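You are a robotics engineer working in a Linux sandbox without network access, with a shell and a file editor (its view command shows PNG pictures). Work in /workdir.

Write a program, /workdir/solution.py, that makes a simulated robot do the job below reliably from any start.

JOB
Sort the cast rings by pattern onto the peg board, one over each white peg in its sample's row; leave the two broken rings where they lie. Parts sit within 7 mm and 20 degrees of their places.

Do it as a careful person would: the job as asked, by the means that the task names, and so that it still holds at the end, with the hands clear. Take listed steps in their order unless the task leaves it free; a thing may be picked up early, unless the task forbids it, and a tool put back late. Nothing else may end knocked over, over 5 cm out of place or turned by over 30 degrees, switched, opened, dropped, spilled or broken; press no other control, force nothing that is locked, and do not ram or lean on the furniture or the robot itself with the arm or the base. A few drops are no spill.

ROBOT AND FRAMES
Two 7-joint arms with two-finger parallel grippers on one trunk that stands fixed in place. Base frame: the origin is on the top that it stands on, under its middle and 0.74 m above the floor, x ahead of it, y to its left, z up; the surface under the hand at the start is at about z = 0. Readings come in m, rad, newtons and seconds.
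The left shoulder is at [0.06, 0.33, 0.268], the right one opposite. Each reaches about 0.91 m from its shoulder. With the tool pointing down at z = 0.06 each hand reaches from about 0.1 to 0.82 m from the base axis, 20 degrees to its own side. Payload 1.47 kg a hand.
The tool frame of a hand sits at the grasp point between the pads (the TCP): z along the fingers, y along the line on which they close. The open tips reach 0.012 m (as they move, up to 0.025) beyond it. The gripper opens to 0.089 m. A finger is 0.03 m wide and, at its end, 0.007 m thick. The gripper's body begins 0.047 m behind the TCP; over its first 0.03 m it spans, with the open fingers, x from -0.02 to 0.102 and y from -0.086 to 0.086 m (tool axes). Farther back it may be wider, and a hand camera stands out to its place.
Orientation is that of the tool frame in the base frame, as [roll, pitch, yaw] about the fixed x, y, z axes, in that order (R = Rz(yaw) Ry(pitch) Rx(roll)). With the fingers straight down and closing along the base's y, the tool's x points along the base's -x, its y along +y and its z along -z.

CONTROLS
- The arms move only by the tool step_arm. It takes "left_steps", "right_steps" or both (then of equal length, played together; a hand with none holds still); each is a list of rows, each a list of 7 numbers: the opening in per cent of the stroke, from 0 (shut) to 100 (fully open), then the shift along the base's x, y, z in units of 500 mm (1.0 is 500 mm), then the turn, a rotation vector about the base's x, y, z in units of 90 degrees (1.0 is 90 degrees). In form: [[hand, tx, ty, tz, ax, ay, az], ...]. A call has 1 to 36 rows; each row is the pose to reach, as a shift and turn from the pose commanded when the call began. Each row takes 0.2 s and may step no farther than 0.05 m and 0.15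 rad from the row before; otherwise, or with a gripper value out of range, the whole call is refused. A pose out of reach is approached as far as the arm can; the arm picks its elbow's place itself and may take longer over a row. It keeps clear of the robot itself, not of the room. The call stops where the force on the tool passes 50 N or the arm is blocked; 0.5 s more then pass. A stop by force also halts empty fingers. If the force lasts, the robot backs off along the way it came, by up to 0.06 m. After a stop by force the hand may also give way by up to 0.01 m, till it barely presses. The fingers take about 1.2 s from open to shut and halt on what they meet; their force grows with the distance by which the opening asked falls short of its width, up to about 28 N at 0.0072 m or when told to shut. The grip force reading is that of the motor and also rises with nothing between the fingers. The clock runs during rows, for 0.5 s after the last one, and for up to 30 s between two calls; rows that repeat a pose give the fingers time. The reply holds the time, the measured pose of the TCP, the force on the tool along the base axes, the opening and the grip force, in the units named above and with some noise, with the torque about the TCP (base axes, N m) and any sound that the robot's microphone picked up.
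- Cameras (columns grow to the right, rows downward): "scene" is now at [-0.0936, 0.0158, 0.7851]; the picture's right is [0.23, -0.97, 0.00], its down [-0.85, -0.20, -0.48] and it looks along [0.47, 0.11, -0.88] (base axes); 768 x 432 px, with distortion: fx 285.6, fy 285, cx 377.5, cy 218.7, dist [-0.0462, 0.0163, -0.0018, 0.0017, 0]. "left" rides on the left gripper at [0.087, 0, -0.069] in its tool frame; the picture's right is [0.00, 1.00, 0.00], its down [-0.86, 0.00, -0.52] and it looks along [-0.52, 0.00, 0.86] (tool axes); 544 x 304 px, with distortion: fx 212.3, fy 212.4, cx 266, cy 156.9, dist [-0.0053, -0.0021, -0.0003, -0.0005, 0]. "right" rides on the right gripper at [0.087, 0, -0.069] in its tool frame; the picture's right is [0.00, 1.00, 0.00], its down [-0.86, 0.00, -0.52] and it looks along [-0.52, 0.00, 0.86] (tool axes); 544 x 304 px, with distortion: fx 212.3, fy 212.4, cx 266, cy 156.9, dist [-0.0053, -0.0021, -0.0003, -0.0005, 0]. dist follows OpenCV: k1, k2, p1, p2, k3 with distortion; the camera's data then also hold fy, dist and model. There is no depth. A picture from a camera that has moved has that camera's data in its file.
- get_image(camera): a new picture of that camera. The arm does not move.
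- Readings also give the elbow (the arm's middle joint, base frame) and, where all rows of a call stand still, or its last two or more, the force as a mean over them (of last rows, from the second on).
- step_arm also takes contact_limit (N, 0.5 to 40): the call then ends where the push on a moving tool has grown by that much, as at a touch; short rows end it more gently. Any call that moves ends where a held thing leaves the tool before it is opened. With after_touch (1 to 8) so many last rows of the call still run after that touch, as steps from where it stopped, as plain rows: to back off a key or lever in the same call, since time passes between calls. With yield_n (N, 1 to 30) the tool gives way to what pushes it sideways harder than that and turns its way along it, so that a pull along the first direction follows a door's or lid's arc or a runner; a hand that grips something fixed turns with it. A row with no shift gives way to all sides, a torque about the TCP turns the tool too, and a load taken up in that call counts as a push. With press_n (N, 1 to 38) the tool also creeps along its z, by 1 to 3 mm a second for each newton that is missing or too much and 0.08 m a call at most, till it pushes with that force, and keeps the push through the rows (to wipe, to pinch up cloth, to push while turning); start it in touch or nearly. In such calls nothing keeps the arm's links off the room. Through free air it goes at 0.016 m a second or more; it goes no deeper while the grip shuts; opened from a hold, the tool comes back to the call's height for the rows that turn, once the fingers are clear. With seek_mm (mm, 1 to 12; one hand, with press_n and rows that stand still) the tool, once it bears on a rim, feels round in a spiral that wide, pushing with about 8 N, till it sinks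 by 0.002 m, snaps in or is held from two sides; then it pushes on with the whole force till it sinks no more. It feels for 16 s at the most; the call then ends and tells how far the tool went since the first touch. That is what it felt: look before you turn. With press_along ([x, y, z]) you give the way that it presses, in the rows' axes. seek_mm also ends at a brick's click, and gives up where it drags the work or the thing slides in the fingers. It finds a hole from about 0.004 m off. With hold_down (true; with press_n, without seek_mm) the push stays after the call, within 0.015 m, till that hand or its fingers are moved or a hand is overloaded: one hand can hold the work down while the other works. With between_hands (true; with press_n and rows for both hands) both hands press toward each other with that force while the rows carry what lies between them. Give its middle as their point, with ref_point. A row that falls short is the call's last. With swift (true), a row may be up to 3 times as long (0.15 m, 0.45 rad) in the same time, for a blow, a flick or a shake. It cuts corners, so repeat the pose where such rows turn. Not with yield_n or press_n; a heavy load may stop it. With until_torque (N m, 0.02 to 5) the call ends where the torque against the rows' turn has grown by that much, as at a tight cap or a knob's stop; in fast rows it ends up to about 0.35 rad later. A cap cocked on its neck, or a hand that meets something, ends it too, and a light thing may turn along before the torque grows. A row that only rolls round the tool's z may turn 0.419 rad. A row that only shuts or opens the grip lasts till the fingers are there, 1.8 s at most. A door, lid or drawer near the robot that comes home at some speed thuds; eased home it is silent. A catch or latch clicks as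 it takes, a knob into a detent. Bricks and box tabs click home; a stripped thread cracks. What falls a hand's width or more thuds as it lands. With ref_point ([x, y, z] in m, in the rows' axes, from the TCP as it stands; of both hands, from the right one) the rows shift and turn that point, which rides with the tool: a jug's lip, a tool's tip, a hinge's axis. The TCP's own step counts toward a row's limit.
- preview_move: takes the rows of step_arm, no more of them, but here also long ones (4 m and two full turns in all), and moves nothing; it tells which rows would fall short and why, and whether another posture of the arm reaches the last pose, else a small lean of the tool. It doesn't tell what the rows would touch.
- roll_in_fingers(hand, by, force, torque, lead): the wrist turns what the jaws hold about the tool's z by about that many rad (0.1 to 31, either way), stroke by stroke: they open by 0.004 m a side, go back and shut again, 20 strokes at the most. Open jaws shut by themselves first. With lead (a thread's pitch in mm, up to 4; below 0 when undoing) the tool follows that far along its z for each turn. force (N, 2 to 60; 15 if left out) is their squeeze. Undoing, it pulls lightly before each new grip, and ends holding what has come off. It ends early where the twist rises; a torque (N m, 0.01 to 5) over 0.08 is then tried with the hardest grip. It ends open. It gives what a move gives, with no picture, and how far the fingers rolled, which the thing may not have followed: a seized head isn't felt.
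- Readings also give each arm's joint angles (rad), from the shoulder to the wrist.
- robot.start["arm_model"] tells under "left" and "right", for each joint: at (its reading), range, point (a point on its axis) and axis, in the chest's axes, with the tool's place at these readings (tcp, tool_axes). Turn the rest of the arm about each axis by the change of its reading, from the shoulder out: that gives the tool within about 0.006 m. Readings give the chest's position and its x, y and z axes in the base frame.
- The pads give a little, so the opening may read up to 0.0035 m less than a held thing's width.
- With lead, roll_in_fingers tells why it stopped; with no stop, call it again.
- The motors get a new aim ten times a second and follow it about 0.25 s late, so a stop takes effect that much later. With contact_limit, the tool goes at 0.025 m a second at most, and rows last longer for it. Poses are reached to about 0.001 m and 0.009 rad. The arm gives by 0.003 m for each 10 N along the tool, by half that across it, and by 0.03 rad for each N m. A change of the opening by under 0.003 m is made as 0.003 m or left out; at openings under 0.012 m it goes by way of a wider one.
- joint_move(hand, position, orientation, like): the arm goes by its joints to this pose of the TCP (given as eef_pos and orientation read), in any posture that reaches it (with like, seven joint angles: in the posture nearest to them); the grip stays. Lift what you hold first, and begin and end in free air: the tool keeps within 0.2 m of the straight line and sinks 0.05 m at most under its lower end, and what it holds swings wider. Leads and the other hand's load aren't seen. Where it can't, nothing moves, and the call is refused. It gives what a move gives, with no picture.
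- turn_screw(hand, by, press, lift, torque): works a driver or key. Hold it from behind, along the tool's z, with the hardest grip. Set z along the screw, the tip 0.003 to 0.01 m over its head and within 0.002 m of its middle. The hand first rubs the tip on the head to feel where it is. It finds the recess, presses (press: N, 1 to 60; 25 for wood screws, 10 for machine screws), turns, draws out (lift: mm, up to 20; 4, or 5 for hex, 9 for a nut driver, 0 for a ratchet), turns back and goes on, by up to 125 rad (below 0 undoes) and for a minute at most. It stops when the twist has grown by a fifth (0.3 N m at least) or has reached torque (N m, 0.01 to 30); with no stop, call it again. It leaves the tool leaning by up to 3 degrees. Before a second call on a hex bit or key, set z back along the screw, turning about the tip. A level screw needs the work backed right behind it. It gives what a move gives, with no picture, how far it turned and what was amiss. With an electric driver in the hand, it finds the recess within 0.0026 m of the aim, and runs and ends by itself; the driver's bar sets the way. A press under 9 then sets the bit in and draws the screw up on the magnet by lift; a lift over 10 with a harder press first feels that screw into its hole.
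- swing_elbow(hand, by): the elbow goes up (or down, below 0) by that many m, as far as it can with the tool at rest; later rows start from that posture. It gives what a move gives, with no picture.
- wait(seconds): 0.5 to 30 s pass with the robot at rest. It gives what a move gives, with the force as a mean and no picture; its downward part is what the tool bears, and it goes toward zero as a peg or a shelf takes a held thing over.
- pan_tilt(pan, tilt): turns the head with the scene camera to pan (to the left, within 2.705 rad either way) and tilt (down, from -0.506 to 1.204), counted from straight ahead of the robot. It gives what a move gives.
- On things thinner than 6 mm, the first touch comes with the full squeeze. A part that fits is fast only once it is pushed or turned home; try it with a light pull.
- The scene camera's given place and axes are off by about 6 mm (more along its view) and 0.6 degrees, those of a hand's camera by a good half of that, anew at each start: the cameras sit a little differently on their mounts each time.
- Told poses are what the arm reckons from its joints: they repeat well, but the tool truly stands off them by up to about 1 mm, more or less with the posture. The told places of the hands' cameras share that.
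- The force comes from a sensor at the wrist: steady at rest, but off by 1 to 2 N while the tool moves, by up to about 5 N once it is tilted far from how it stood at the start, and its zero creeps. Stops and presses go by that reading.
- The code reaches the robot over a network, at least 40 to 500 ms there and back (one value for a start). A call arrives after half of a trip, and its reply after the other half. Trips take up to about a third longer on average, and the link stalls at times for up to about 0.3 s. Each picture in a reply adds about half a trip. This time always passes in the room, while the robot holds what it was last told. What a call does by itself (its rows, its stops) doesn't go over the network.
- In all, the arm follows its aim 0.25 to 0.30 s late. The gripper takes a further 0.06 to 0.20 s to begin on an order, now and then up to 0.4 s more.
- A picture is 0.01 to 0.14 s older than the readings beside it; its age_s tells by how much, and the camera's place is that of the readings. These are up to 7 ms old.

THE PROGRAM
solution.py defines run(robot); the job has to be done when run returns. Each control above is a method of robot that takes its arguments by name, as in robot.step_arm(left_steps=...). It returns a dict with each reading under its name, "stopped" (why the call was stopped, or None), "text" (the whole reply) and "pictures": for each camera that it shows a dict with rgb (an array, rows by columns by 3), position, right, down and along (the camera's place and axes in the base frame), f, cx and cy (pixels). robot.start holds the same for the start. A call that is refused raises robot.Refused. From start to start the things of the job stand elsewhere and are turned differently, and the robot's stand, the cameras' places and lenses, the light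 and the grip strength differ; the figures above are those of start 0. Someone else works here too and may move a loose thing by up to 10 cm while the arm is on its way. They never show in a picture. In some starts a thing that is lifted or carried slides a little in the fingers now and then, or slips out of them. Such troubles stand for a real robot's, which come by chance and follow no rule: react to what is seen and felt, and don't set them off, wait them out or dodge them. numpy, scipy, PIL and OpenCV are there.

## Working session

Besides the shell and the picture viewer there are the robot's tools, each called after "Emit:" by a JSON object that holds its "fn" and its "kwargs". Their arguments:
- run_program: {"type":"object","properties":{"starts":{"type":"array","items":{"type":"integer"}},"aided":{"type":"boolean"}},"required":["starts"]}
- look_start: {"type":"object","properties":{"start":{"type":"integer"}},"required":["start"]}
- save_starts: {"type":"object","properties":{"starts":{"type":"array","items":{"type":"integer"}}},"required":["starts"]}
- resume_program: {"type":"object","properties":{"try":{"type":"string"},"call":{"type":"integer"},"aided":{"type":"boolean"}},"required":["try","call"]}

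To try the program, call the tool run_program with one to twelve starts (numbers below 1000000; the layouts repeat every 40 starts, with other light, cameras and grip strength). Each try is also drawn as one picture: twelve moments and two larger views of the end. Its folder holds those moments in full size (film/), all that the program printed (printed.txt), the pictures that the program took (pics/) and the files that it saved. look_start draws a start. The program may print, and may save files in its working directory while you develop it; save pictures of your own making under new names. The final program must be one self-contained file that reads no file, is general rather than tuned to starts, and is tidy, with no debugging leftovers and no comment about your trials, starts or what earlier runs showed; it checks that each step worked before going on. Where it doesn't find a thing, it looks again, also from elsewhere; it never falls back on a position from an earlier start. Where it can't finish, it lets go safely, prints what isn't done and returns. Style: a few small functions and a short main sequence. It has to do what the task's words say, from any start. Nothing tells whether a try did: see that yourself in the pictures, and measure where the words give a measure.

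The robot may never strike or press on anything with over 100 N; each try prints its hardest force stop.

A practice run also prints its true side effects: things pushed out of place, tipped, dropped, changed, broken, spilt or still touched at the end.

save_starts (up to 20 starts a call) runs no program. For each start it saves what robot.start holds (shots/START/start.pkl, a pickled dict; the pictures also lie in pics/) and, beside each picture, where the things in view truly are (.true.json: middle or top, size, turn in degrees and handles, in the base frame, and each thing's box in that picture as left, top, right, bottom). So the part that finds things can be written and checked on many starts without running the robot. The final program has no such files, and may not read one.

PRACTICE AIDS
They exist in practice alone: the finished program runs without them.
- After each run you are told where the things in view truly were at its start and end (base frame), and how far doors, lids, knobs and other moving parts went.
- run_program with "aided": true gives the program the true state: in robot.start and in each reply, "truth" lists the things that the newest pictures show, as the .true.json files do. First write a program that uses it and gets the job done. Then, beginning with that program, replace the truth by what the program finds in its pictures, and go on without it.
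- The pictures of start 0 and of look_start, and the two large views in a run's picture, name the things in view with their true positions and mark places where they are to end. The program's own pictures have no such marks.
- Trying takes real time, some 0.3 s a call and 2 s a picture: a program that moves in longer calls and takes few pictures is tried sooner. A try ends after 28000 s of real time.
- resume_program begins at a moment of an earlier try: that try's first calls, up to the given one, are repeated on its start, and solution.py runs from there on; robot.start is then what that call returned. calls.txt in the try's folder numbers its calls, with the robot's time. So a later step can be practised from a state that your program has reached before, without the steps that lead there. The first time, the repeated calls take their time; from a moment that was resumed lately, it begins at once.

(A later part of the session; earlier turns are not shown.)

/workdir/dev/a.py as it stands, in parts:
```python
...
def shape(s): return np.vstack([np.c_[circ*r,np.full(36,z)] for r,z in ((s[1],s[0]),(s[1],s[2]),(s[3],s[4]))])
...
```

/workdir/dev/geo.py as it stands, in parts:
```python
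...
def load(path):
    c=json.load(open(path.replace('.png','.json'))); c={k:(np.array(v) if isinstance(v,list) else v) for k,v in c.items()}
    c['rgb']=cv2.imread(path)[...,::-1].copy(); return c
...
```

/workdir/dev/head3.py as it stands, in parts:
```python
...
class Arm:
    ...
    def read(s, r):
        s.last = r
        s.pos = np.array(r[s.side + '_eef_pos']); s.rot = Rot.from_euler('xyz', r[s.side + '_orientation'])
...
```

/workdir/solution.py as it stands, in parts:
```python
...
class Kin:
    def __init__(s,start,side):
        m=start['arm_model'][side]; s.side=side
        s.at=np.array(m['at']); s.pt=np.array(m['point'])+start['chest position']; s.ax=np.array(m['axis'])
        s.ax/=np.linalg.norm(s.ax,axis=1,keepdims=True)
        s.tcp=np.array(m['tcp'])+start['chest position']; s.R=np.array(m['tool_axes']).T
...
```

```bash
cd /workdir; mkdir -p src; cat > src/10_head.py <<'E'
"""Sort the cast rings by pattern onto the peg board.

Lengths are in metres and angles in radians, in the base frame, unless a name says mm.
A tool pose is (position, rotation matrix); its heading is where the camera side points.
"""
import itertools
from dataclasses import dataclass, field

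import cv2
import numpy as np
from scipy import ndimage
from scipy.optimize import least_squares, linear_sum_assignment, minimize
from scipy.spatial.distance import cdist
from scipy.spatial.transform import Rotation

UP = np.array([0.0, 0.0, 1.0])

# The board, in its own axes: x away from the robot, y towards the samples.
KINDS = ("band", "signet", "ribbed", "oval")        # its rows from far to near, as on the card
PEGS = np.array([[(0.048 * (1.5 - row), 0.043 * (2 - col)) for col in range(5)] for row in range(4)])
SAMPLES = PEGS[:, 0] + (0, 0.045)
BOARD_MIDDLE, BOARD_HALF = np.array([0, 0.042]), np.array([0.101, 0.153])
BOARD_TOP, PEG_HEIGHT, PEG_RADIUS = 0.012, 0.018, 0.007

# The hand, in tool axes.
TIP = 0.025                                         # reach of the nearly shut fingers
CAMERA = np.array([0.087, 0.0, -0.069])
CAMERA_AXES = np.array([[0, 1, 0], [-0.856, 0, -0.517], [-0.517, 0, 0.856]])
OPEN, LOOSE, SHUT = 45, 36, 0                       # openings in per cent


class Trouble(Exception):
    """A step did not work out."""


def turn(angle):
    return Rotation.from_euler("z", angle).as_matrix()


def wrap(angle):
    return (angle + np.pi) % (2 * np.pi) - np.pi


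def pointing(heading, lean=0.0):
    """The tool pointing down; a positive lean lowers the camera side."""
    heading, lean = np.broadcast_arrays(heading, lean)
    return Rotation.from_euler("xyz", np.stack([np.full(lean.shape, np.pi), lean, heading], -1)).as_matrix()


def lattice(xs, ys, z):
    x, y = np.meshgrid(xs, ys, indexing="ij")
    return np.stack([x, y, np.full(x.shape, z)], -1)


def disc(radius):
    return cv2.getStructuringElement(cv2.MORPH_ELLIPSE, (2 * radius + 1,) * 2)


E
cat > src/20_view.py <<'E'
# ---------------------------------------------------------------- pictures

class View:
    """A picture with its camera; mount (shift, turn) corrects the camera's given place."""

    def __init__(self, picture, mount=np.zeros(6), hand=True):
        self.picture = picture
        self.rgb = picture["rgb"].astype(np.float32)
        self.usable = np.ones(self.rgb.shape[:2], np.float32)
        if hand:
            self.usable[int(picture["cy"]) + 15:] = 0     # the fingers fill the lower part
        self.remount(mount)

    def remount(self, mount):
        axes = np.array([self.picture[k] for k in ("right", "down", "along")])
        self.place = self.picture["position"] + mount[:3] @ axes
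        self.axes = Rotation.from_rotvec(mount[3:]).as_matrix() @ axes
        return self

    def project(self, points):
        p = self.picture
        k1, k2, p1, p2, _ = p["dist"]
        local = (points - self.place) @ self.axes.T
        x, y = (np.clip(local[..., i] / np.maximum(local[..., 2], 1e-3), -2, 2) for i in (0, 1))
        r2 = x * x + y * y
        gain = 1 + k1 * r2 + k2 * r2 * r2 + 2 * p1 * y + 2 * p2 * x
        return np.stack([p["f"] * (x * gain + p2 * r2) + p["cx"], p["fy"] * (y * gain + p1 * r2) + p["cy"]], -1)

    def sample(self, image, points):
        """The image's values where these points appear; 0 outside the picture."""
        pixels = self.project(points).astype(np.float32)
        values = cv2.remap(image, pixels.reshape(-1, pixels.shape[-2], 2), None, cv2.INTER_LINEAR)
        return values.reshape(pixels.shape[:-1] + image.shape[2:])

    def sees(self, points):
        return self.sample(self.usable, points) > 0.99

    def green(self):
        """1 where the picture shows the green top."""
        r, g, b = cv2.split(cv2.GaussianBlur(self.rgb, (0, 0), 0.8) + 2)
        return ((g > 1.45 * r) & (g > 1.02 * b)).astype(np.float32)


def blobs(mask, points):
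    """Middle and extents (short, long) of each patch of a mask laid over a lattice of points."""
    step = np.linalg.norm(points[0, 0] - points[0, 1])
    labels, _ = ndimage.label(mask, np.ones((3, 3)))
    for number, box in enumerate(ndimage.find_objects(labels), 1):
        inside = labels[box] == number
        sides = cv2.minAreaRect(np.argwhere(inside))[1]
        yield points[box][inside].mean(0), (np.sort(sides) + 1) * step


# ---------------------------------------------------------------- the board

@dataclass
class Board:
    pose: np.ndarray                                # x, y, turn

    def at(self, spots, height=0.0):
        spots = np.asarray(spots, float)
        flat = spots @ turn(self.pose[2])[:2, :2].T + self.pose[:2]
        return np.concatenate([flat, np.full(flat.shape[:-1] + (1,), BOARD_TOP + height)], -1)

    def outside(self, points):
        """How far points lie beyond the board's edge; below 0 over the board."""
        local = (points[..., :2] - self.pose[:2]) @ turn(self.pose[2])[:2, :2]
        return (np.abs(local - BOARD_MIDDLE) - BOARD_HALF).max(-1)


def spot_board(view):
    """The board's rough place, from its red samples and white pegs in the scene picture."""
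    points = lattice(np.arange(0.1, 0.7, 0.002), np.arange(-0.45, 0.45, 0.002), BOARD_TOP + 0.01)
    r, g, b = cv2.split(view.sample(view.rgb, points))
    red = np.clip((r - np.maximum(g, b)) / (r + 20), 0, None)
    dots = ndimage.gaussian_filter(red, 2)
    peaks = points[(dots == ndimage.maximum_filter(dots, 11)) & (dots > 0.15)][:, :2]
    best = None
    for far, near in itertools.permutations(peaks, 2):
        angle = np.arctan2(*(far - near)[::-1])
        if abs(np.linalg.norm(far - near) - 0.144) > 0.012 or abs(angle) > np.pi / 3:
            continue
        board = Board(np.array([*(far + near) / 2 - turn(angle)[:2, :2] @ SAMPLES.mean(0), angle]))
        misfit = cdist(board.at(SAMPLES)[:, :2], peaks).min(1).max()
        pegs, gaps = (view.sample(view.rgb[..., 0], board.at(PEGS - shift, 0.01)).mean() for shift in (0, (0, 0.02)))
        if misfit < 0.008 and (best is None or pegs / gaps > best[0]):
            best = pegs / gaps, board
    return best[1] if best and best[0] > 1.1 else None


def peg_marks(view, board):
    """(row, column, pixel) of the middle of each peg that shows near its expected place."""
    marks = []
    for row, col in np.ndindex(PEGS.shape[:2]):
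        span = np.arange(-0.024, 0.0241, 0.0004)
        points = lattice(span, span, 0) + board.at(PEGS[row, col], 0.0085)
        patch = view.sample(view.rgb[..., 0], points)
        dark, light = np.percentile(patch, (25, 95))
        if light < 1.4 * dark:
            continue
        solid = cv2.morphologyEx((patch > dark + 0.3 * (light - dark)).astype(np.uint8), cv2.MORPH_OPEN, disc(9))
        for middle, (short, long) in blobs(solid, points):
            around = lattice([-0.011, 0.011], [-0.011, 0.011], 0) + middle
            if 0.012 < short < 0.019 and long < 0.034 and view.sees(around).all() \
                    and np.linalg.norm(middle - points[60, 60]) < 0.012:
                marks.append((row, col, view.project(middle)))
    return marks


def fit_board(views, board, mount, calibrate):
    """Refine the board's place on its pegs and, if asked, the camera's mount along with it."""
    guess = np.concatenate([board.pose, mount if calibrate else []])
    for _ in range(2):
        marks = [peg_marks(view, board) for view in views]
        if sum(len(m) >= 6 for m in marks) < min(len(views), 3):
            raise Trouble("too few pegs are in sight")

        def errors(x):
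            found = []
            for view, seen in zip(views, marks):
                view.remount(x[3:] if calibrate else mount)
                pixels = view.project(Board(x[:3]).at(PEGS, 0.0085))
                found += [pixels[row, col] - pixel for row, col, pixel in seen]
            return np.ravel(found)

        guess = least_squares(errors, guess, loss="soft_l1", f_scale=0.5, x_scale=0.001).x
        misfit, board = np.median(np.abs(errors(guess))), Board(guess[:3])
    if misfit > 1.0:
        raise Trouble("the pegs do not fit the board's pattern")
    print("DBG board", board.pose, "mount", guess[3:] * 1000, "misfit", misfit, [len(m) for m in marks])
    return board, guess[3:] if calibrate else mount


# ---------------------------------------------------------------- the room

CELL = 0.005
FLOOR = lattice(np.arange(-0.2, 0.95, CELL), np.arange(-0.8, 0.8, CELL), 0.0)
MAST = ((0, 0, 0), (0, 0, 0.07), 0.06), ((0.06, 0, 0.1), (-0.03, 0, 0.1), 0.035), ((0, 0, 0.1), (-0.1, 0, 0.7), 0.03)


def beads(start, end, radius):
    """A rod as a row of spheres (x, y, z, radius)."""
    count = int(np.linalg.norm(np.subtract(end, start)) / max(radius * 0.7, 0.006)) + 2
    return np.linspace((*start, radius), (*end, radius), count)


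def map_room(views, board):
    """Distances to the walls, the leaning cards and whatever else covers the green top."""
    green = np.any([view.sample(view.green() * view.usable, FLOOR) > 0.5 for view in views], 0)
    seen = np.any([view.sees(FLOOR) for view in views], 0)
    free = cv2.morphologyEx(green.astype(np.uint8), cv2.MORPH_OPEN, disc(1))
    free = cv2.morphologyEx(free | (board.outside(FLOOR) < 0.015), cv2.MORPH_CLOSE, disc(4)) > 0
    x, y = FLOOR[..., 0], FLOOR[..., 1]
    back, left = x[free.sum(1) >= 6, 0].max(), y[0, free[x[:, 0] > 0.1].sum(0) >= 6].max()
    parts, _ = ndimage.label(~free & (x > board.pose[0]))
    cards = parts == parts[-1, FLOOR.shape[1] // 2]
    height = np.where(cards, np.minimum(0.01 + np.cumsum(cards, 0) * CELL * np.sqrt(3), 0.27), 0.0)
    height[~free & ~cards & seen & (x > 0.2)] = 0.055
    height[(x > back) | (y > left)] = np.inf
    print("DBG walls", back, left)
    return ndimage.distance_transform_edt(np.arange(0, 0.4, CELL) >= height[..., None], CELL).astype(np.float32)


def find_specks(view, board):
    """Places of ring-sized pale things on the green top."""
    points = lattice(np.arange(-0.05, 0.8, 0.001), np.arange(-0.6, 0.6, 0.001), 0.005)
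    offset = points - view.place
    near = np.hypot(offset[..., 0], offset[..., 1]) < 1.5 * view.place[2]
    green, (r, g, _) = view.green(), cv2.split(cv2.GaussianBlur(view.rgb, (0, 0), 0.7))
    if green.mean() < 0.02:
        return []
    level = np.median(g[green > 0])
    pale = view.sample((r - g * np.median((r / (g + 1))[green > 0])) / level, points) > 0.13
    pale = cv2.morphologyEx((pale & (board.outside(points) > 0.003)).astype(np.uint8), cv2.MORPH_CLOSE, disc(3))
    found = []
    for middle, (short, long) in blobs(ndimage.binary_fill_holes(pale), points):
        around = middle + 0.022 * np.array([turn(a)[0] for a in np.arange(0, 6.28, 0.4)])
        if short > 0.009 and 0.017 < long < 0.042 and view.sees(around).all() \
                and view.sample(green, around).mean() > 0.55 \
                and np.hypot(*(middle - view.place)[:2]) < 1.5 * view.place[2]:
            found.append(middle)
    return found


E
cat > src/40_arm.py <<'E'
# ---------------------------------------------------------------- the arms

# Rods (link, from, to, radius) that wrap the right arm standing upright, measured from its shoulder.
ARM_RODS = (
    (0, (0, 0, -0.1), (0, 0, 0), 0.055), (0, (0, 0, 0), (0, 0.09, 0), 0.055),
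    (1, (0, 0.09, 0), (0, 0.09, 0.08), 0.055), (1, (0, 0.09, 0.08), (0, 0, 0.18), 0.055),
    (2, (0, 0, 0.2), (0.052, 0, 0.293), 0.058), (2, (0.052, 0, 0.293), (0.052, -0.06, 0.293), 0.06),
    (3, (0.052, -0.06, 0.293), (-0.025, -0.06, 0.35), 0.06), (3, (-0.025, -0.06, 0.35), (-0.025, 0, 0.44), 0.058),
    (4, (-0.025, 0, 0.44), (-0.025, 0, 0.52), 0.056), (4, (-0.025, 0, 0.52), (-0.025, -0.055, 0.635), 0.05),
    (5, (-0.025, 0, 0.635), (-0.101, 0, 0.635), 0.055), (5, (-0.101, 0, 0.635), (-0.101, 0, 0.73), 0.052))
# Rods (from, to, radius) that wrap the half open hand, in tool axes; mirrored in y.
HAND_RODS = (
    ((0.011, 0.024, 0.021), (-0.011, 0.024, 0.021), 0.005), ((0.01, 0.025, 0.015), (0.01, 0.027, -0.02), 0.007),
    ((-0.01, 0.025, 0.015), (-0.01, 0.027, -0.02), 0.007), ((0, 0.035, -0.028), (0, 0.06, -0.06), 0.023),
    ((0, 0.025, -0.075), (0, 0.02, -0.1), 0.034), ((0, 0, -0.11), (0, 0, -0.15), 0.048),
    (CAMERA, CAMERA, 0.028), (CAMERA, (0.03, 0, -0.13), 0.018))


class Arm:
    """One arm with its elbow kept upright: kinematics, clearance and moves."""

    def __init__(self, robot, side, world):
        self.robot, self.side, self.world = robot, side, world
        self.mirror = -1 if side == "left" else 1
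        self.mount = np.zeros(6)
        self.opening = 100
        model = robot.start["arm_model"][side]
        self.limits = np.array(model["range"])
        self.pivots = np.array(model["point"]) + robot.start["chest position"]
        self.axles = np.array(model["axis"]) / np.linalg.norm(model["axis"], axis=1, keepdims=True)
        turns, shifts = (m[0] for m in self.links(-np.array([model["at"]])))
        self.pivots = np.einsum("lij,lj->li", turns, self.pivots) + shifts
        self.axles = np.einsum("lij,lj->li", turns, self.axles)
        self.tcp = turns[6] @ (np.array(model["tcp"]) + robot.start["chest position"]) + shifts[6]
        self.tool = turns[6] @ np.array(model["tool_axes"]).T
        self.base = self.pivots[0] * (1, 1, 0)
        flip = np.array([1, self.mirror, 1])
        rods = [(link, beads(self.pivots[0] + a * flip, self.pivots[0] + b * flip, r)) for link, a, b, r in ARM_RODS]
        rods += [(6, beads(*(self.tcp + self.tool @ np.multiply(end, (1, s, 1)) for end in (a, b)), r))
                 for a, b, r in HAND_RODS for s in (-1, 1)]
        self.bead_link = np.concatenate([[link] * len(b) for link, b in rods])
        self.beads = np.vstack([b for _, b in rods])
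        self.note(robot.start, settled=False)

    def links(self, postures):
        """Each link's turn and shift away from the upright posture."""
        rotation, shift, turns, shifts = np.eye(3), np.zeros(3), [], []
        for pivot, axle, angles in zip(self.pivots, self.axles, postures.T):
            step = Rotation.from_rotvec(angles[:, None] * axle).as_matrix()
            shift = shift + (rotation @ (pivot - step @ pivot)[..., None])[..., 0]
            rotation = rotation @ step
            turns.append(rotation)
            shifts.append(shift)
        return np.stack(turns, 1), np.stack(shifts, 1)

    def pose_of(self, posture):
        turns, shifts = self.links(posture[None])
        return turns[0, 6] @ self.tcp + shifts[0, 6], turns[0, 6] @ self.tool

    def solve(self, positions, rotations):
        """Postures for these tool poses, and which of them are in reach."""
        wrist = positions - 0.2 * rotations[:, :, 2] - self.base
        bearing = np.arctan2(wrist[:, 1], wrist[:, 0])
        postures = np.tile([0, 0, 0, 2.4, 0, 0.8, 0], (len(positions), 1))
        postures[:, 0] = self.mirror * bearing
        postures[:, 6] = self.mirror * wrap(bearing - np.arctan2(rotations[:, 1, 0], rotations[:, 0, 0]))
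        moving = [0, 1, 3, 4, 5, 6]
        for _ in range(10):
            turns, shifts = self.links(postures)
            tcp = turns[:, 6] @ self.tcp + shifts[:, 6]
            twist = Rotation.from_matrix(rotations @ (turns[:, 6] @ self.tool).transpose(0, 2, 1)).as_rotvec()
            error = np.hstack([positions - tcp, twist])
            axles = np.einsum("nlij,lj->nli", turns, self.axles)
            levers = tcp[:, None] - np.einsum("nlij,lj->nli", turns, self.pivots) - shifts
            slopes = np.concatenate([np.cross(axles, levers), axles], 2)[:, moving]
            step = np.linalg.solve(slopes @ slopes.transpose(0, 2, 1) + 1e-6 * np.eye(6), slopes @ error[..., None])[..., 0]
            postures[:, moving] += step / np.maximum(1, np.abs(step).max(1, keepdims=True) / 0.5)
        postures[:, 6] = wrap(postures[:, 6])
        within = (postures > self.limits[:, 0] + 0.08) & (postures < self.limits[:, 1] - 0.08)
        return postures, within.all(1) & (np.abs(error).max(1) < 1e-3) & (postures[:, 5] > 0.2)

    def spheres(self, postures):
        turns, shifts = self.links(postures)
        return np.einsum("nbij,bj->nbi", turns[:, self.bead_link], self.beads[:, :3]) + shifts[:, self.bead_link]

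    def clearance(self, postures, spare=None):
        """The least gap, in each posture, to the room, the robot itself and all rings but the spared one."""
        middles, radii = self.spheres(postures), self.beads[:, 3]
        outer, inner = self.bead_link >= 5, self.bead_link <= 1
        gaps = self.world.gaps(middles, self, spare) - radii
        own = np.linalg.norm(middles[:, outer, None] - middles[:, None, inner], axis=3) - radii[outer, None] - radii[inner]
        return np.minimum(gaps.min(1), own.min((1, 2)) - 0.015)

    def feasible(self, positions, rotations, spare=None):
        postures, good = self.solve(positions, rotations)
        if good.any():
            good[good] = self.clearance(postures[good], spare) > 0
        return postures, good

    def route(self, goal):
        """The shortest chain of clear straight joint moves to a posture, or None."""
        lifted = [self.pose_of(q) for q in (self.posture, goal)]
        spots = [(p + 0.05 * UP, r) for p, r in lifted]
        spots += [(self.base + turn(self.mirror * a) @ (0.32, 0, 0.13), pointing(self.mirror * a)) for a in (0, 0.5, 1)]
        stops, good = self.solve(*map(np.array, zip(*spots)))
        stops = [np.append(stop[:6], end[6]) for stop in stops[good] for end in (self.posture, goal)]
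        chains = [[self.posture, *via, goal] for n in range(4) for via in itertools.permutations(stops, n)]
        least, known = min(0, *self.clearance(np.array([self.posture, goal]))) - 0.002, {}

        def clear(a, b):
            if (id(a), id(b)) not in known:
                way = np.linspace(a, b, int(np.abs(b - a).max() / 0.04) + 3)
                known[id(a), id(b)] = self.clearance(way).min() > least
            return known[id(a), id(b)]

        chains.sort(key=lambda chain: np.abs(np.diff(chain, axis=0)).max(1).sum() + len(chain))
        return next((chain[1:] for chain in chains if all(map(clear, chain, chain[1:]))), None)

    def note(self, reply, settled=True):
        self.measured = np.array(reply[f"{self.side}_eef_pos"])
        self.posture = np.array(reply[f"{self.side}_joint angles"])
        self.width = reply[f"{self.side}_grip_width"]
        if not settled:
            self.position = self.measured
            self.rotation = Rotation.from_euler("xyz", reply[f"{self.side}_orientation"]).as_matrix()

    def swing(self, posture, pose):
        try:
            reply = self.robot.joint_move(hand=self.side, position=pose[0].tolist(), like=posture.tolist(),
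                                          orientation=Rotation.from_matrix(pose[1]).as_euler("xyz").tolist())
        except self.robot.Refused as refusal:
            raise Trouble(f"a move was refused: {refusal}") from None
        self.position, self.rotation = pose
        self.note(reply, settled=not reply["stopped"])
        if reply["stopped"]:
            raise Trouble(reply["stopped"])

    def travel(self, position, rotation):
        """Go to a pose through free air."""
        goal, good = self.solve(position[None], rotation[None])
        way = self.route(goal[0]) if good[0] else None
        if way is None:
            raise Trouble("there is no clear way")
        for posture in way[:-1]:
            self.swing(posture, self.pose_of(posture))
        self.swing(goal[0], (position, rotation))

    def rows(self, position, rotation, stride):
        shift = position - self.position
        twist = Rotation.from_matrix(rotation @ self.rotation.T).as_rotvec()
        count = int(np.clip(max(np.linalg.norm(shift) / stride, np.linalg.norm(twist) / 0.1), 0, 35)) + 1
        rows = [[self.opening, *shift / 0.5 * k, *twist / (np.pi / 2) * k] for k in np.linspace(0, 1, count + 1)[1:]]
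        return {f"{self.side}_steps": np.array(rows).tolist()}

    def slide(self, position, rotation=None, touch=None):
        """Go straight to a pose; with touch (N), stop at a contact and tell whether there was one."""
        rotation = self.rotation if rotation is None else rotation
        guard = {"contact_limit": touch} if touch else {}
        reply = self.robot.step_arm(**self.rows(position, rotation, 0.003 if touch else 0.02), **guard)
        self.position, self.rotation = position, rotation
        short = np.linalg.norm(reply[f"{self.side}_eef_pos"] - position) > 0.004
        self.note(reply, settled=not (reply["stopped"] or short))
        touched = bool(touch) and "force on the tool" in (reply["stopped"] or "")
        if (reply["stopped"] or short) and not touched:
            raise Trouble(reply["stopped"] or "the hand fell short")
        return touched

    def grip(self, opening):
        self.opening = opening
        self.note(self.robot.step_arm(**{f"{self.side}_steps": [[opening, 0, 0, 0, 0, 0, 0]] * 2}))

    def look(self):
        return View(self.robot.get_image(camera=self.side)["pictures"][self.side], self.mount)


E
cat > src/50_world.py <<'E'
# ---------------------------------------------------------------- the workplace

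class World:
    """What is known of the room, the board and the rings, and the two arms that work there."""

    def __init__(self, robot):
        self.robot = robot
        self.room = self.board = None
        self.rings = []
        self.arms = [Arm(robot, side, self) for side in ("left", "right")]

    def gaps(self, points, arm, spare=None):
        """Distance from each point to the nearest thing other than this arm and the spared ring."""
        cells = (points - FLOOR[0, 0]) / CELL
        gaps = ndimage.map_coordinates(self.room, np.moveaxis(cells, -1, 0), order=1, mode="nearest") - CELL / 2
        gaps = np.minimum(gaps, np.maximum(self.board.outside(points), points[..., 2] - BOARD_TOP))
        gaps = np.minimum(gaps, points[..., 2])
        other = self.other(arm)
        spheres = [np.column_stack([other.spheres(other.posture[None])[0], other.beads[:, 3] + 0.02])]
        spheres += [beads(*rod) for rod in MAST] + [beads(a.base, a.base + 0.12 * UP, 0.052) for a in self.arms]
        pegs = self.board.at(np.vstack([*PEGS, SAMPLES]), PEG_HEIGHT - PEG_RADIUS)
        spheres.append(np.column_stack([pegs, np.full(len(pegs), PEG_RADIUS + 0.001)]))
        spheres += [(*ring.place + 0.007 * UP, 0.0135) for ring in self.rings if ring is not spare]
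        spheres = np.vstack(spheres)
        return np.minimum(gaps, (cdist(points.reshape(-1, 3), spheres[:, :3]) - spheres[:, 3]).min(1).reshape(gaps.shape))

    def other(self, arm):
        return self.arms[arm is self.arms[0]]

    def arms_for(self, place):
        return sorted(self.arms, key=lambda arm: np.linalg.norm(arm.base - place))

    def engage(self, arm):
        """Make room for this arm by sending the other one to its rest."""
        other = self.other(arm)
        position, rotation = rest_pose(other)
        if np.linalg.norm(other.position - position) > 0.01:
            other.travel(position, rotation)


def rest_pose(arm):
    return arm.base + (0.32, 0, 0.2), pointing(arm.mirror * -2.0)


def visit(arm, poses):
    """Pictures from those of the poses (position, heading) that the arm can take."""
    arm.world.engage(arm)
    views = []
    for position, heading in poses:
        position, rotation = np.array(position, float), pointing(heading)
        if arm.feasible(position[None], rotation[None])[1][0]:
            arm.travel(position, rotation)
            views.append(arm.look())
        else:
            print("DBG skip view", arm.side, position, heading)
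    return views


def scene_view(world, pan=0.0):
    world.robot.pan_tilt(pan=pan, tilt=1.1)
    return View(world.robot.get_image(camera="scene")["pictures"]["scene"], hand=False)


def sight_board(world):
    for pan in (0.0, 0.3, -0.3):
        view = scene_view(world, pan)
        board = spot_board(view)
        if board:
            world.board = board
            return view
    raise Trouble("the board is not in sight")


def board_views(arm, headings):
    """Pictures of the pegs from several sides."""
    board = arm.world.board
    spots = [(board.at((0, 0), 0.15) - turn(h) @ (0.0, 0, 0) - (0.02, 0, 0), h) for h in board.pose[2] + np.array(headings)]
    return visit(arm, spots)


def survey_views(arm):
    """Pictures that cover this arm's side of the top."""
    side = -arm.mirror
    spots = [((0.42, 0.27, 0.2), np.pi / 2), ((0.5, 0.27, 0.22), np.pi * 0.9), ((0.36, 0.22, 0.2), np.pi),
             ((0.3, 0.26, 0.16), 0), ((0.2, 0.1, 0.18), 0), ((0.3, 0.2, 0.18), -np.pi / 2), ((0.3, 0.1, 0.18), np.pi / 2)]
    return visit(arm, [((x, side * y, z), side * heading) for (x, y, z), heading in spots])


def prepare(world):
    """Clear the view, find the board, calibrate the hand cameras on it and map the room."""
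    pictures = world.robot.start["pictures"]
    views = [View(picture, hand=name != "scene") for name, picture in pictures.items()]
    for arm in world.arms:
        arm.grip(OPEN)
        position, rotation = rest_pose(arm)
        arm.swing(arm.solve(position[None], rotation[None])[0][0], (position, rotation))
    views.append(sight_board(world))
    world.room = map_room(views, world.board)
    views = []
    for arm in world.arms:
        shots = board_views(arm, -arm.mirror * np.array([np.pi, -np.pi / 2, 0, np.pi / 2]))
        world.board, arm.mount = fit_board(shots, world.board, arm.mount, calibrate=True)
        views += shots + survey_views(arm)
    world.room = map_room(views, world.board)
    return views


E
cat > dev/collect1.py <<'E'
def run(robot):
    import pickle, time
    np.set_printoptions(precision=4, suppress=True, linewidth=200)
    w = World(robot)
    views = prepare(w)
    pickle.dump(([v.picture for v in views], [(v.place, v.axes) for v in views], w.board.pose, [a.mount for a in w.arms]), open('survey.pkl', 'wb'))
    for arm in w.arms:
        w.engage(arm)
        for spot in (w.board.at((-0.048, 0.17)), w.board.at((-0.13, 0.05)) * (1, 1, 0)):
            arm.travel(spot + 0.08 * UP, pointing(np.pi))
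            arm.slide(spot + 0.035 * UP)
            print(arm.slide(spot + 0.015 * UP, touch=2.5), arm.measured, arm.width)
            arm.slide(spot + 0.08 * UP)
E
cat src/*.py dev/collect1.py > solution.py
```

```text
(no output)
```

Emit:
{"fn": "run_program", "kwargs": {"starts": [5]}}

```text
start 5: the program crashed; ended at 16 s after 6 calls; force stops 0; side effects: none; picture: runs/007_start5/film.png
truly, at the start (base frame, m): cast band ring middle [0.487, 0.314, 0.003], turned -51.0 degrees; cast band ring middle [0.162, 0.265, 0.003], turned 102.0 degrees; cast band ring middle [0.161, 0.178, 0.003], turned 39.0 degrees; cast band ring middle [0.409, 0.182, 0.003], turned 14.0 degrees; cast band ring middle [0.517, 0.205, 0.003], turned -53.0 degrees; cast signet ring middle [0.177, 0.12, 0.003], turned -143.0 degrees; cast signet ring middle [0.452, -0.405, 0.003], turned 76.0 degrees; cast signet ring middle [0.276, -0.398, 0.003], turned -23.0 degrees; cast signet ring middle [0.452, -0.327, 0.003], turned -70.0 degrees; cast signet ring middle [0.296, 0.129, 0.003], turned -122.0 degrees; cast ribbed ring middle [0.349, -0.262, 0.004], turned 130.0 degrees; cast ribbed ring middle [0.411, 0.133, 0.004], turned -132.0 degrees; cast ribbed ring middle [0.225, -0.304, 0.004], turned -165.0 degrees; cast ribbed ring middle [0.376, -0.322, 0.004], turned -43.0 degrees; cast oval ring middle [0.148, -0.255, 0.006], turned -101.0 degrees; cast oval ring middle [0.433, -0.252, 0.006], turned 167.0 degrees
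truly, at the end (base frame, m): cast band ring middle [0.487, 0.314, 0.003], turned -51.0 degrees; cast band ring middle [0.162, 0.265, 0.003], turned 102.0 degrees; cast band ring middle [0.161, 0.178, 0.003], turned 39.0 degrees; cast band ring middle [0.409, 0.182, 0.003], turned 14.0 degrees; cast band ring middle [0.517, 0.205, 0.003], turned -53.0 degrees; cast signet ring middle [0.177, 0.12, 0.003], turned -143.0 degrees; cast signet ring middle [0.452, -0.405, 0.003], turned 76.0 degrees; cast signet ring middle [0.276, -0.398, 0.003], turned -23.0 degrees; cast signet ring middle [0.452, -0.327, 0.003], turned -70.0 degrees; cast signet ring middle [0.296, 0.129, 0.003], turned -122.0 degrees; cast ribbed ring middle [0.174, 0.072, 0.004], turned 16.0 degrees; cast ribbed ring middle [0.349, -0.262, 0.004], turned 130.0 degrees; cast ribbed ring middle [0.411, 0.133, 0.004], turned -132.0 degrees; cast ribbed ring middle [0.225, -0.304, 0.004], turned -165.0 degrees; cast ribbed ring middle [0.376, -0.322, 0.004], turned -43.0 degrees; cast oval ring middle [0.148, -0.255, 0.006], turned -101.0 degrees
9793
DBG skip view left [ 0.317 -0.099  0.162] -1.5707963267948966
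DBG skip view left [ 0.317 -0.099  0.162] 0.0
DBG skip view left [ 0.317 -0.099  0.162] 1.5707963267948966
  return _methods._mean(a, axis=axis, dtype=dtype,
  ret = ret.dtype.type(ret / rcount)
DBG board [ 0.337 -0.099  0.   ] mount [0. 0. 0. 0. 0. 0.] misfit nan []
DBG skip view left [0.42 0.27 0.2 ] 1.5707963267948966
DBG skip view left [0.5  0.27 0.22] 2.827433388230814
DBG skip view left [0.36 0.22 0.2 ] 3.141592653589793
DBG skip view left [0.3  0.26 0.16] 0
DBG skip view left [0.2  0.1  0.18] 0
DBG skip view left [0.3  0.2  0.18] -1.5707963267948966
DBG skip view left [0.3  0.1  0.18] 1.5707963267948966
DBG skip view right [ 0.317 -0.099  0.162] -3.141592653589793
DBG skip view right [ 0.317 -0.099  0.162] 1.5707963267948966
DBG skip view right [ 0.317 -0.099  0.162] 0.0
DBG skip view right [ 0.317 -0.099  0.162] -1.5707963267948966
DBG board [ 0.337 -0.099  0.   ] mount [0. 0. 0. 0. 0. 0.] misfit nan []
DBG skip view right [ 0.42 -0.27  0.2 ] -1.5707963267948966
DBG skip view right [ 0.5  -0.27  0.22] -2.827433388230814
DBG skip view right [ 0.36 -0.22  0.2 ] -3.141592653589793
DBG skip view right [ 0.3  -0.26  0.16] 0
DBG skip view right [ 0.2  -0.1   0.18] 0
DBG skip view right [ 0.3  -0.2   0.18] 1.5707963267948966
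DBG skip view right [ 0.3  -0.1   0.18] -1.5707963267948966
Traceback (most recent call last):
  File "solution.py", line 529, in run
    views = prepare(w)
  File "solution.py", line 521, in prepare
    world.room = map_room(views, world.board)
                 ~~~~~~~~^^^^^^^^^^^^^^^^^^^^
  File "solution.py", line 209, in map_room
    free = cv2.morphologyEx(green.astype(np.uint8), cv2.MORPH_OPEN, disc(1))
cv2.error: OpenCV(4.12.0) :-1: error: (-5:Bad argument) in function 'morphologyEx'
> Overload resolution failed:
>  - src is not a numpy array, neither a scalar
>  - Expected Ptr<cv::UMat> for argument 'src'
```

```bash
cd /workdir; cat > dev/lib.py <<'E'
import glob, pickle, json, sys, time, types, os
sys.path.insert(0,'/workdir/dev')
import numpy as np, cv2
np.set_printoptions(precision=3,suppress=True,linewidth=200)
S=types.ModuleType('S'); sys.modules['S']=S
exec(compile(''.join(open(f).read() for f in sorted(glob.glob('/workdir/src/*.py'))),'all_src','exec'),S.__dict__)
from geo import load
def mock(i):
    return types.SimpleNamespace(start=pickle.load(open(f'/workdir/shots/{i}/start.pkl','rb')))
E
cat > dev/a.py <<'E'
from lib import *
r=mock(5); w=S.World(r)
views=[S.View(p,hand=n!='scene') for n,p in r.start['pictures'].items()]
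w.board=S.spot_board(views[0]); print(w.board)
w.room=S.map_room(views,w.board)
a=w.arms[0]
q,g=a.solve(np.array([[.36,.22,.2]]),S.pointing(np.pi)[None]); print(q,g,a.clearance(q))
m=a.spheres(q); gp=w.gaps(m,a)-a.beads[:,3]; k=gp[0].argmin(); print(gp.min(),a.bead_link[k],m[0,k],len(m[0]))
for i in range(20):
    r=mock(i); v=S.View(r.start['pictures']['scene'],hand=False); print(i,S.spot_board(v))
E
python3 dev/a.py
```

```text
Board(pose=array([ 0.337, -0.099,  0.   ]))
DBG walls 0.6850000000000007 0.485000000000001
[[ 0.352 -0.49   0.     2.586 -0.     1.046 -2.79 ]] [ True] [-0.059]
-0.05899999999999998 0 [0.06  0.33  0.168] 126
0 Board(pose=array([ 0.38 , -0.041,  0.   ]))
1 Board(pose=array([ 0.377, -0.05 , -0.014]))
2 Board(pose=array([ 0.335, -0.101,  0.   ]))
3 Board(pose=array([ 0.329, -0.097,  0.   ]))
4 Board(pose=array([ 0.283, -0.056,  0.014]))
5 Board(pose=array([ 0.337, -0.099,  0.   ]))
6 Board(pose=array([ 0.324, -0.099,  0.   ]))
7 Board(pose=array([ 0.342, -0.093,  0.   ]))
8 Board(pose=array([ 0.341, -0.109,  0.   ]))
9 Board(pose=array([ 0.28 , -0.047,  0.   ]))
10 Board(pose=array([ 0.325, -0.097,  0.   ]))
11 Board(pose=array([ 0.325, -0.097,  0.   ]))
12 Board(pose=array([ 0.39 , -0.05 , -0.014]))
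13 Board(pose=array([ 0.346, -0.101,  0.   ]))
14 Board(pose=array([ 0.291, -0.051,  0.   ]))
15 Board(pose=array([ 0.342, -0.035,  0.   ]))
16 Board(pose=array([ 0.394, -0.057,  0.   ]))
17 Board(pose=array([ 0.337, -0.043,  0.   ]))
18 Board(pose=array([ 0.331, -0.11 , -0.014]))
19 Board(pose=array([ 0.287, -0.053,  0.   ]))
```

```bash
cd /workdir; sed -i 's/    (0, (0, 0, -0.1), (0, 0, 0), 0.055), (0, (0, 0, 0), (0, 0.09, 0), 0.055),/    (0, (0, 0, 0), (0, 0.09, 0), 0.055),/' src/40_arm.py; sed -i 's/a.base + 0.12 \* UP, 0.052/a.base + 0.15 * UP, 0.052/' src/50_world.py
cat > dev/a.py <<'E'
from lib import *
class Fake:
    Refused=Exception
    def __init__(s,i): s.start=mock(i).start; s.n=0
    def joint_move(s,hand,position,like,orientation):
        s.n+=1
        return {hand+'_eef_pos':position,hand+'_joint angles':like,hand+'_grip_width':.04,'stopped':None}
for i in (0,4,5,9,16,18):
    r=Fake(i); w=S.World(r)
    views=[S.View(p,hand=n!='scene') for n,p in r.start['pictures'].items()]
    w.board=S.spot_board(views[0]); w.room=S.map_room(views,w.board)
    t=time.time()
    for a in w.arms:
        p,R=S.rest_pose(a); q=a.solve(p[None],R[None])[0][0]
        print(a.clearance(np.linspace(a.posture,q,8)),q)
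        a.swing(q,(p,R)); a.look=lambda:None
    for a in w.arms:
        S.board_views(a,-a.mirror*np.array([np.pi,-np.pi/2,0,np.pi/2])); S.survey_views(a)
    print(i,r.n,time.time()-t)
E
python3 dev/a.py
```

```text
DBG walls 0.7250000000000008 0.545000000000001
[0.011 0.011 0.011 0.011 0.011 0.011 0.011 0.011] [-0.    -0.489  0.     2.585  0.     1.046  2.   ]
[0.011 0.011 0.011 0.011 0.011 0.011 0.011 0.011] [-0.    -0.489  0.     2.584  0.     1.046  2.   ]
0 25 0.5564684867858887
DBG walls 0.6400000000000008 0.5300000000000011
[0.011 0.011 0.011 0.011 0.011 0.011 0.011 0.011] [-0.    -0.489  0.     2.585 -0.     1.046  2.   ]
[0.011 0.011 0.011 0.011 0.011 0.011 0.011 0.011] [ 0.    -0.489  0.     2.585 -0.     1.046  2.   ]
DBG skip view left [0.2  0.1  0.18] 0
4 24 0.5151145458221436
DBG walls 0.6850000000000007 0.485000000000001
[0.011 0.011 0.011 0.011 0.011 0.011 0.011 0.011] [ 0.    -0.489  0.     2.584 -0.     1.046  2.   ]
[0.011 0.011 0.011 0.011 0.011 0.011 0.011 0.011] [-0.    -0.488  0.     2.584 -0.     1.046  2.   ]
DBG skip view left [0.3  0.26 0.16] 0
DBG skip view left [0.2  0.1  0.18] 0
DBG skip view left [0.3  0.2  0.18] -1.5707963267948966
5 22 0.509697675704956
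DBG walls 0.6350000000000007 0.545000000000001
[0.011 0.011 0.011 0.011 0.011 0.011 0.011 0.011] [ 0.    -0.489  0.     2.584 -0.     1.047  2.   ]
[0.011 0.011 0.011 0.011 0.011 0.011 0.011 0.011] [ 0.    -0.489  0.     2.584  0.     1.047  2.   ]
9 25 0.5174984931945801
DBG walls 0.7500000000000009 0.5350000000000013
[0.011 0.011 0.011 0.011 0.011 0.011 0.011 0.011] [ 0.    -0.489  0.     2.585  0.     1.046  2.   ]
[0.011 0.011 0.011 0.011 0.011 0.011 0.011 0.011] [ 0.    -0.489  0.     2.584 -0.     1.046  2.   ]
DBG skip view left [0.2  0.1  0.18] 0
16 24 0.5007789134979248
DBG walls 0.6850000000000007 0.4900000000000011
[0.011 0.011 0.011 0.011 0.011 0.011 0.011 0.011] [-0.    -0.489  0.     2.584  0.     1.046  2.   ]
[0.011 0.011 0.011 0.011 0.011 0.011 0.011 0.011] [-0.    -0.488  0.     2.584 -0.     1.046  2.   ]
DBG skip view left [0.2  0.1  0.18] 0
DBG skip view left [0.3  0.2  0.18] -1.5707963267948966
18 24 0.5292150974273682
```

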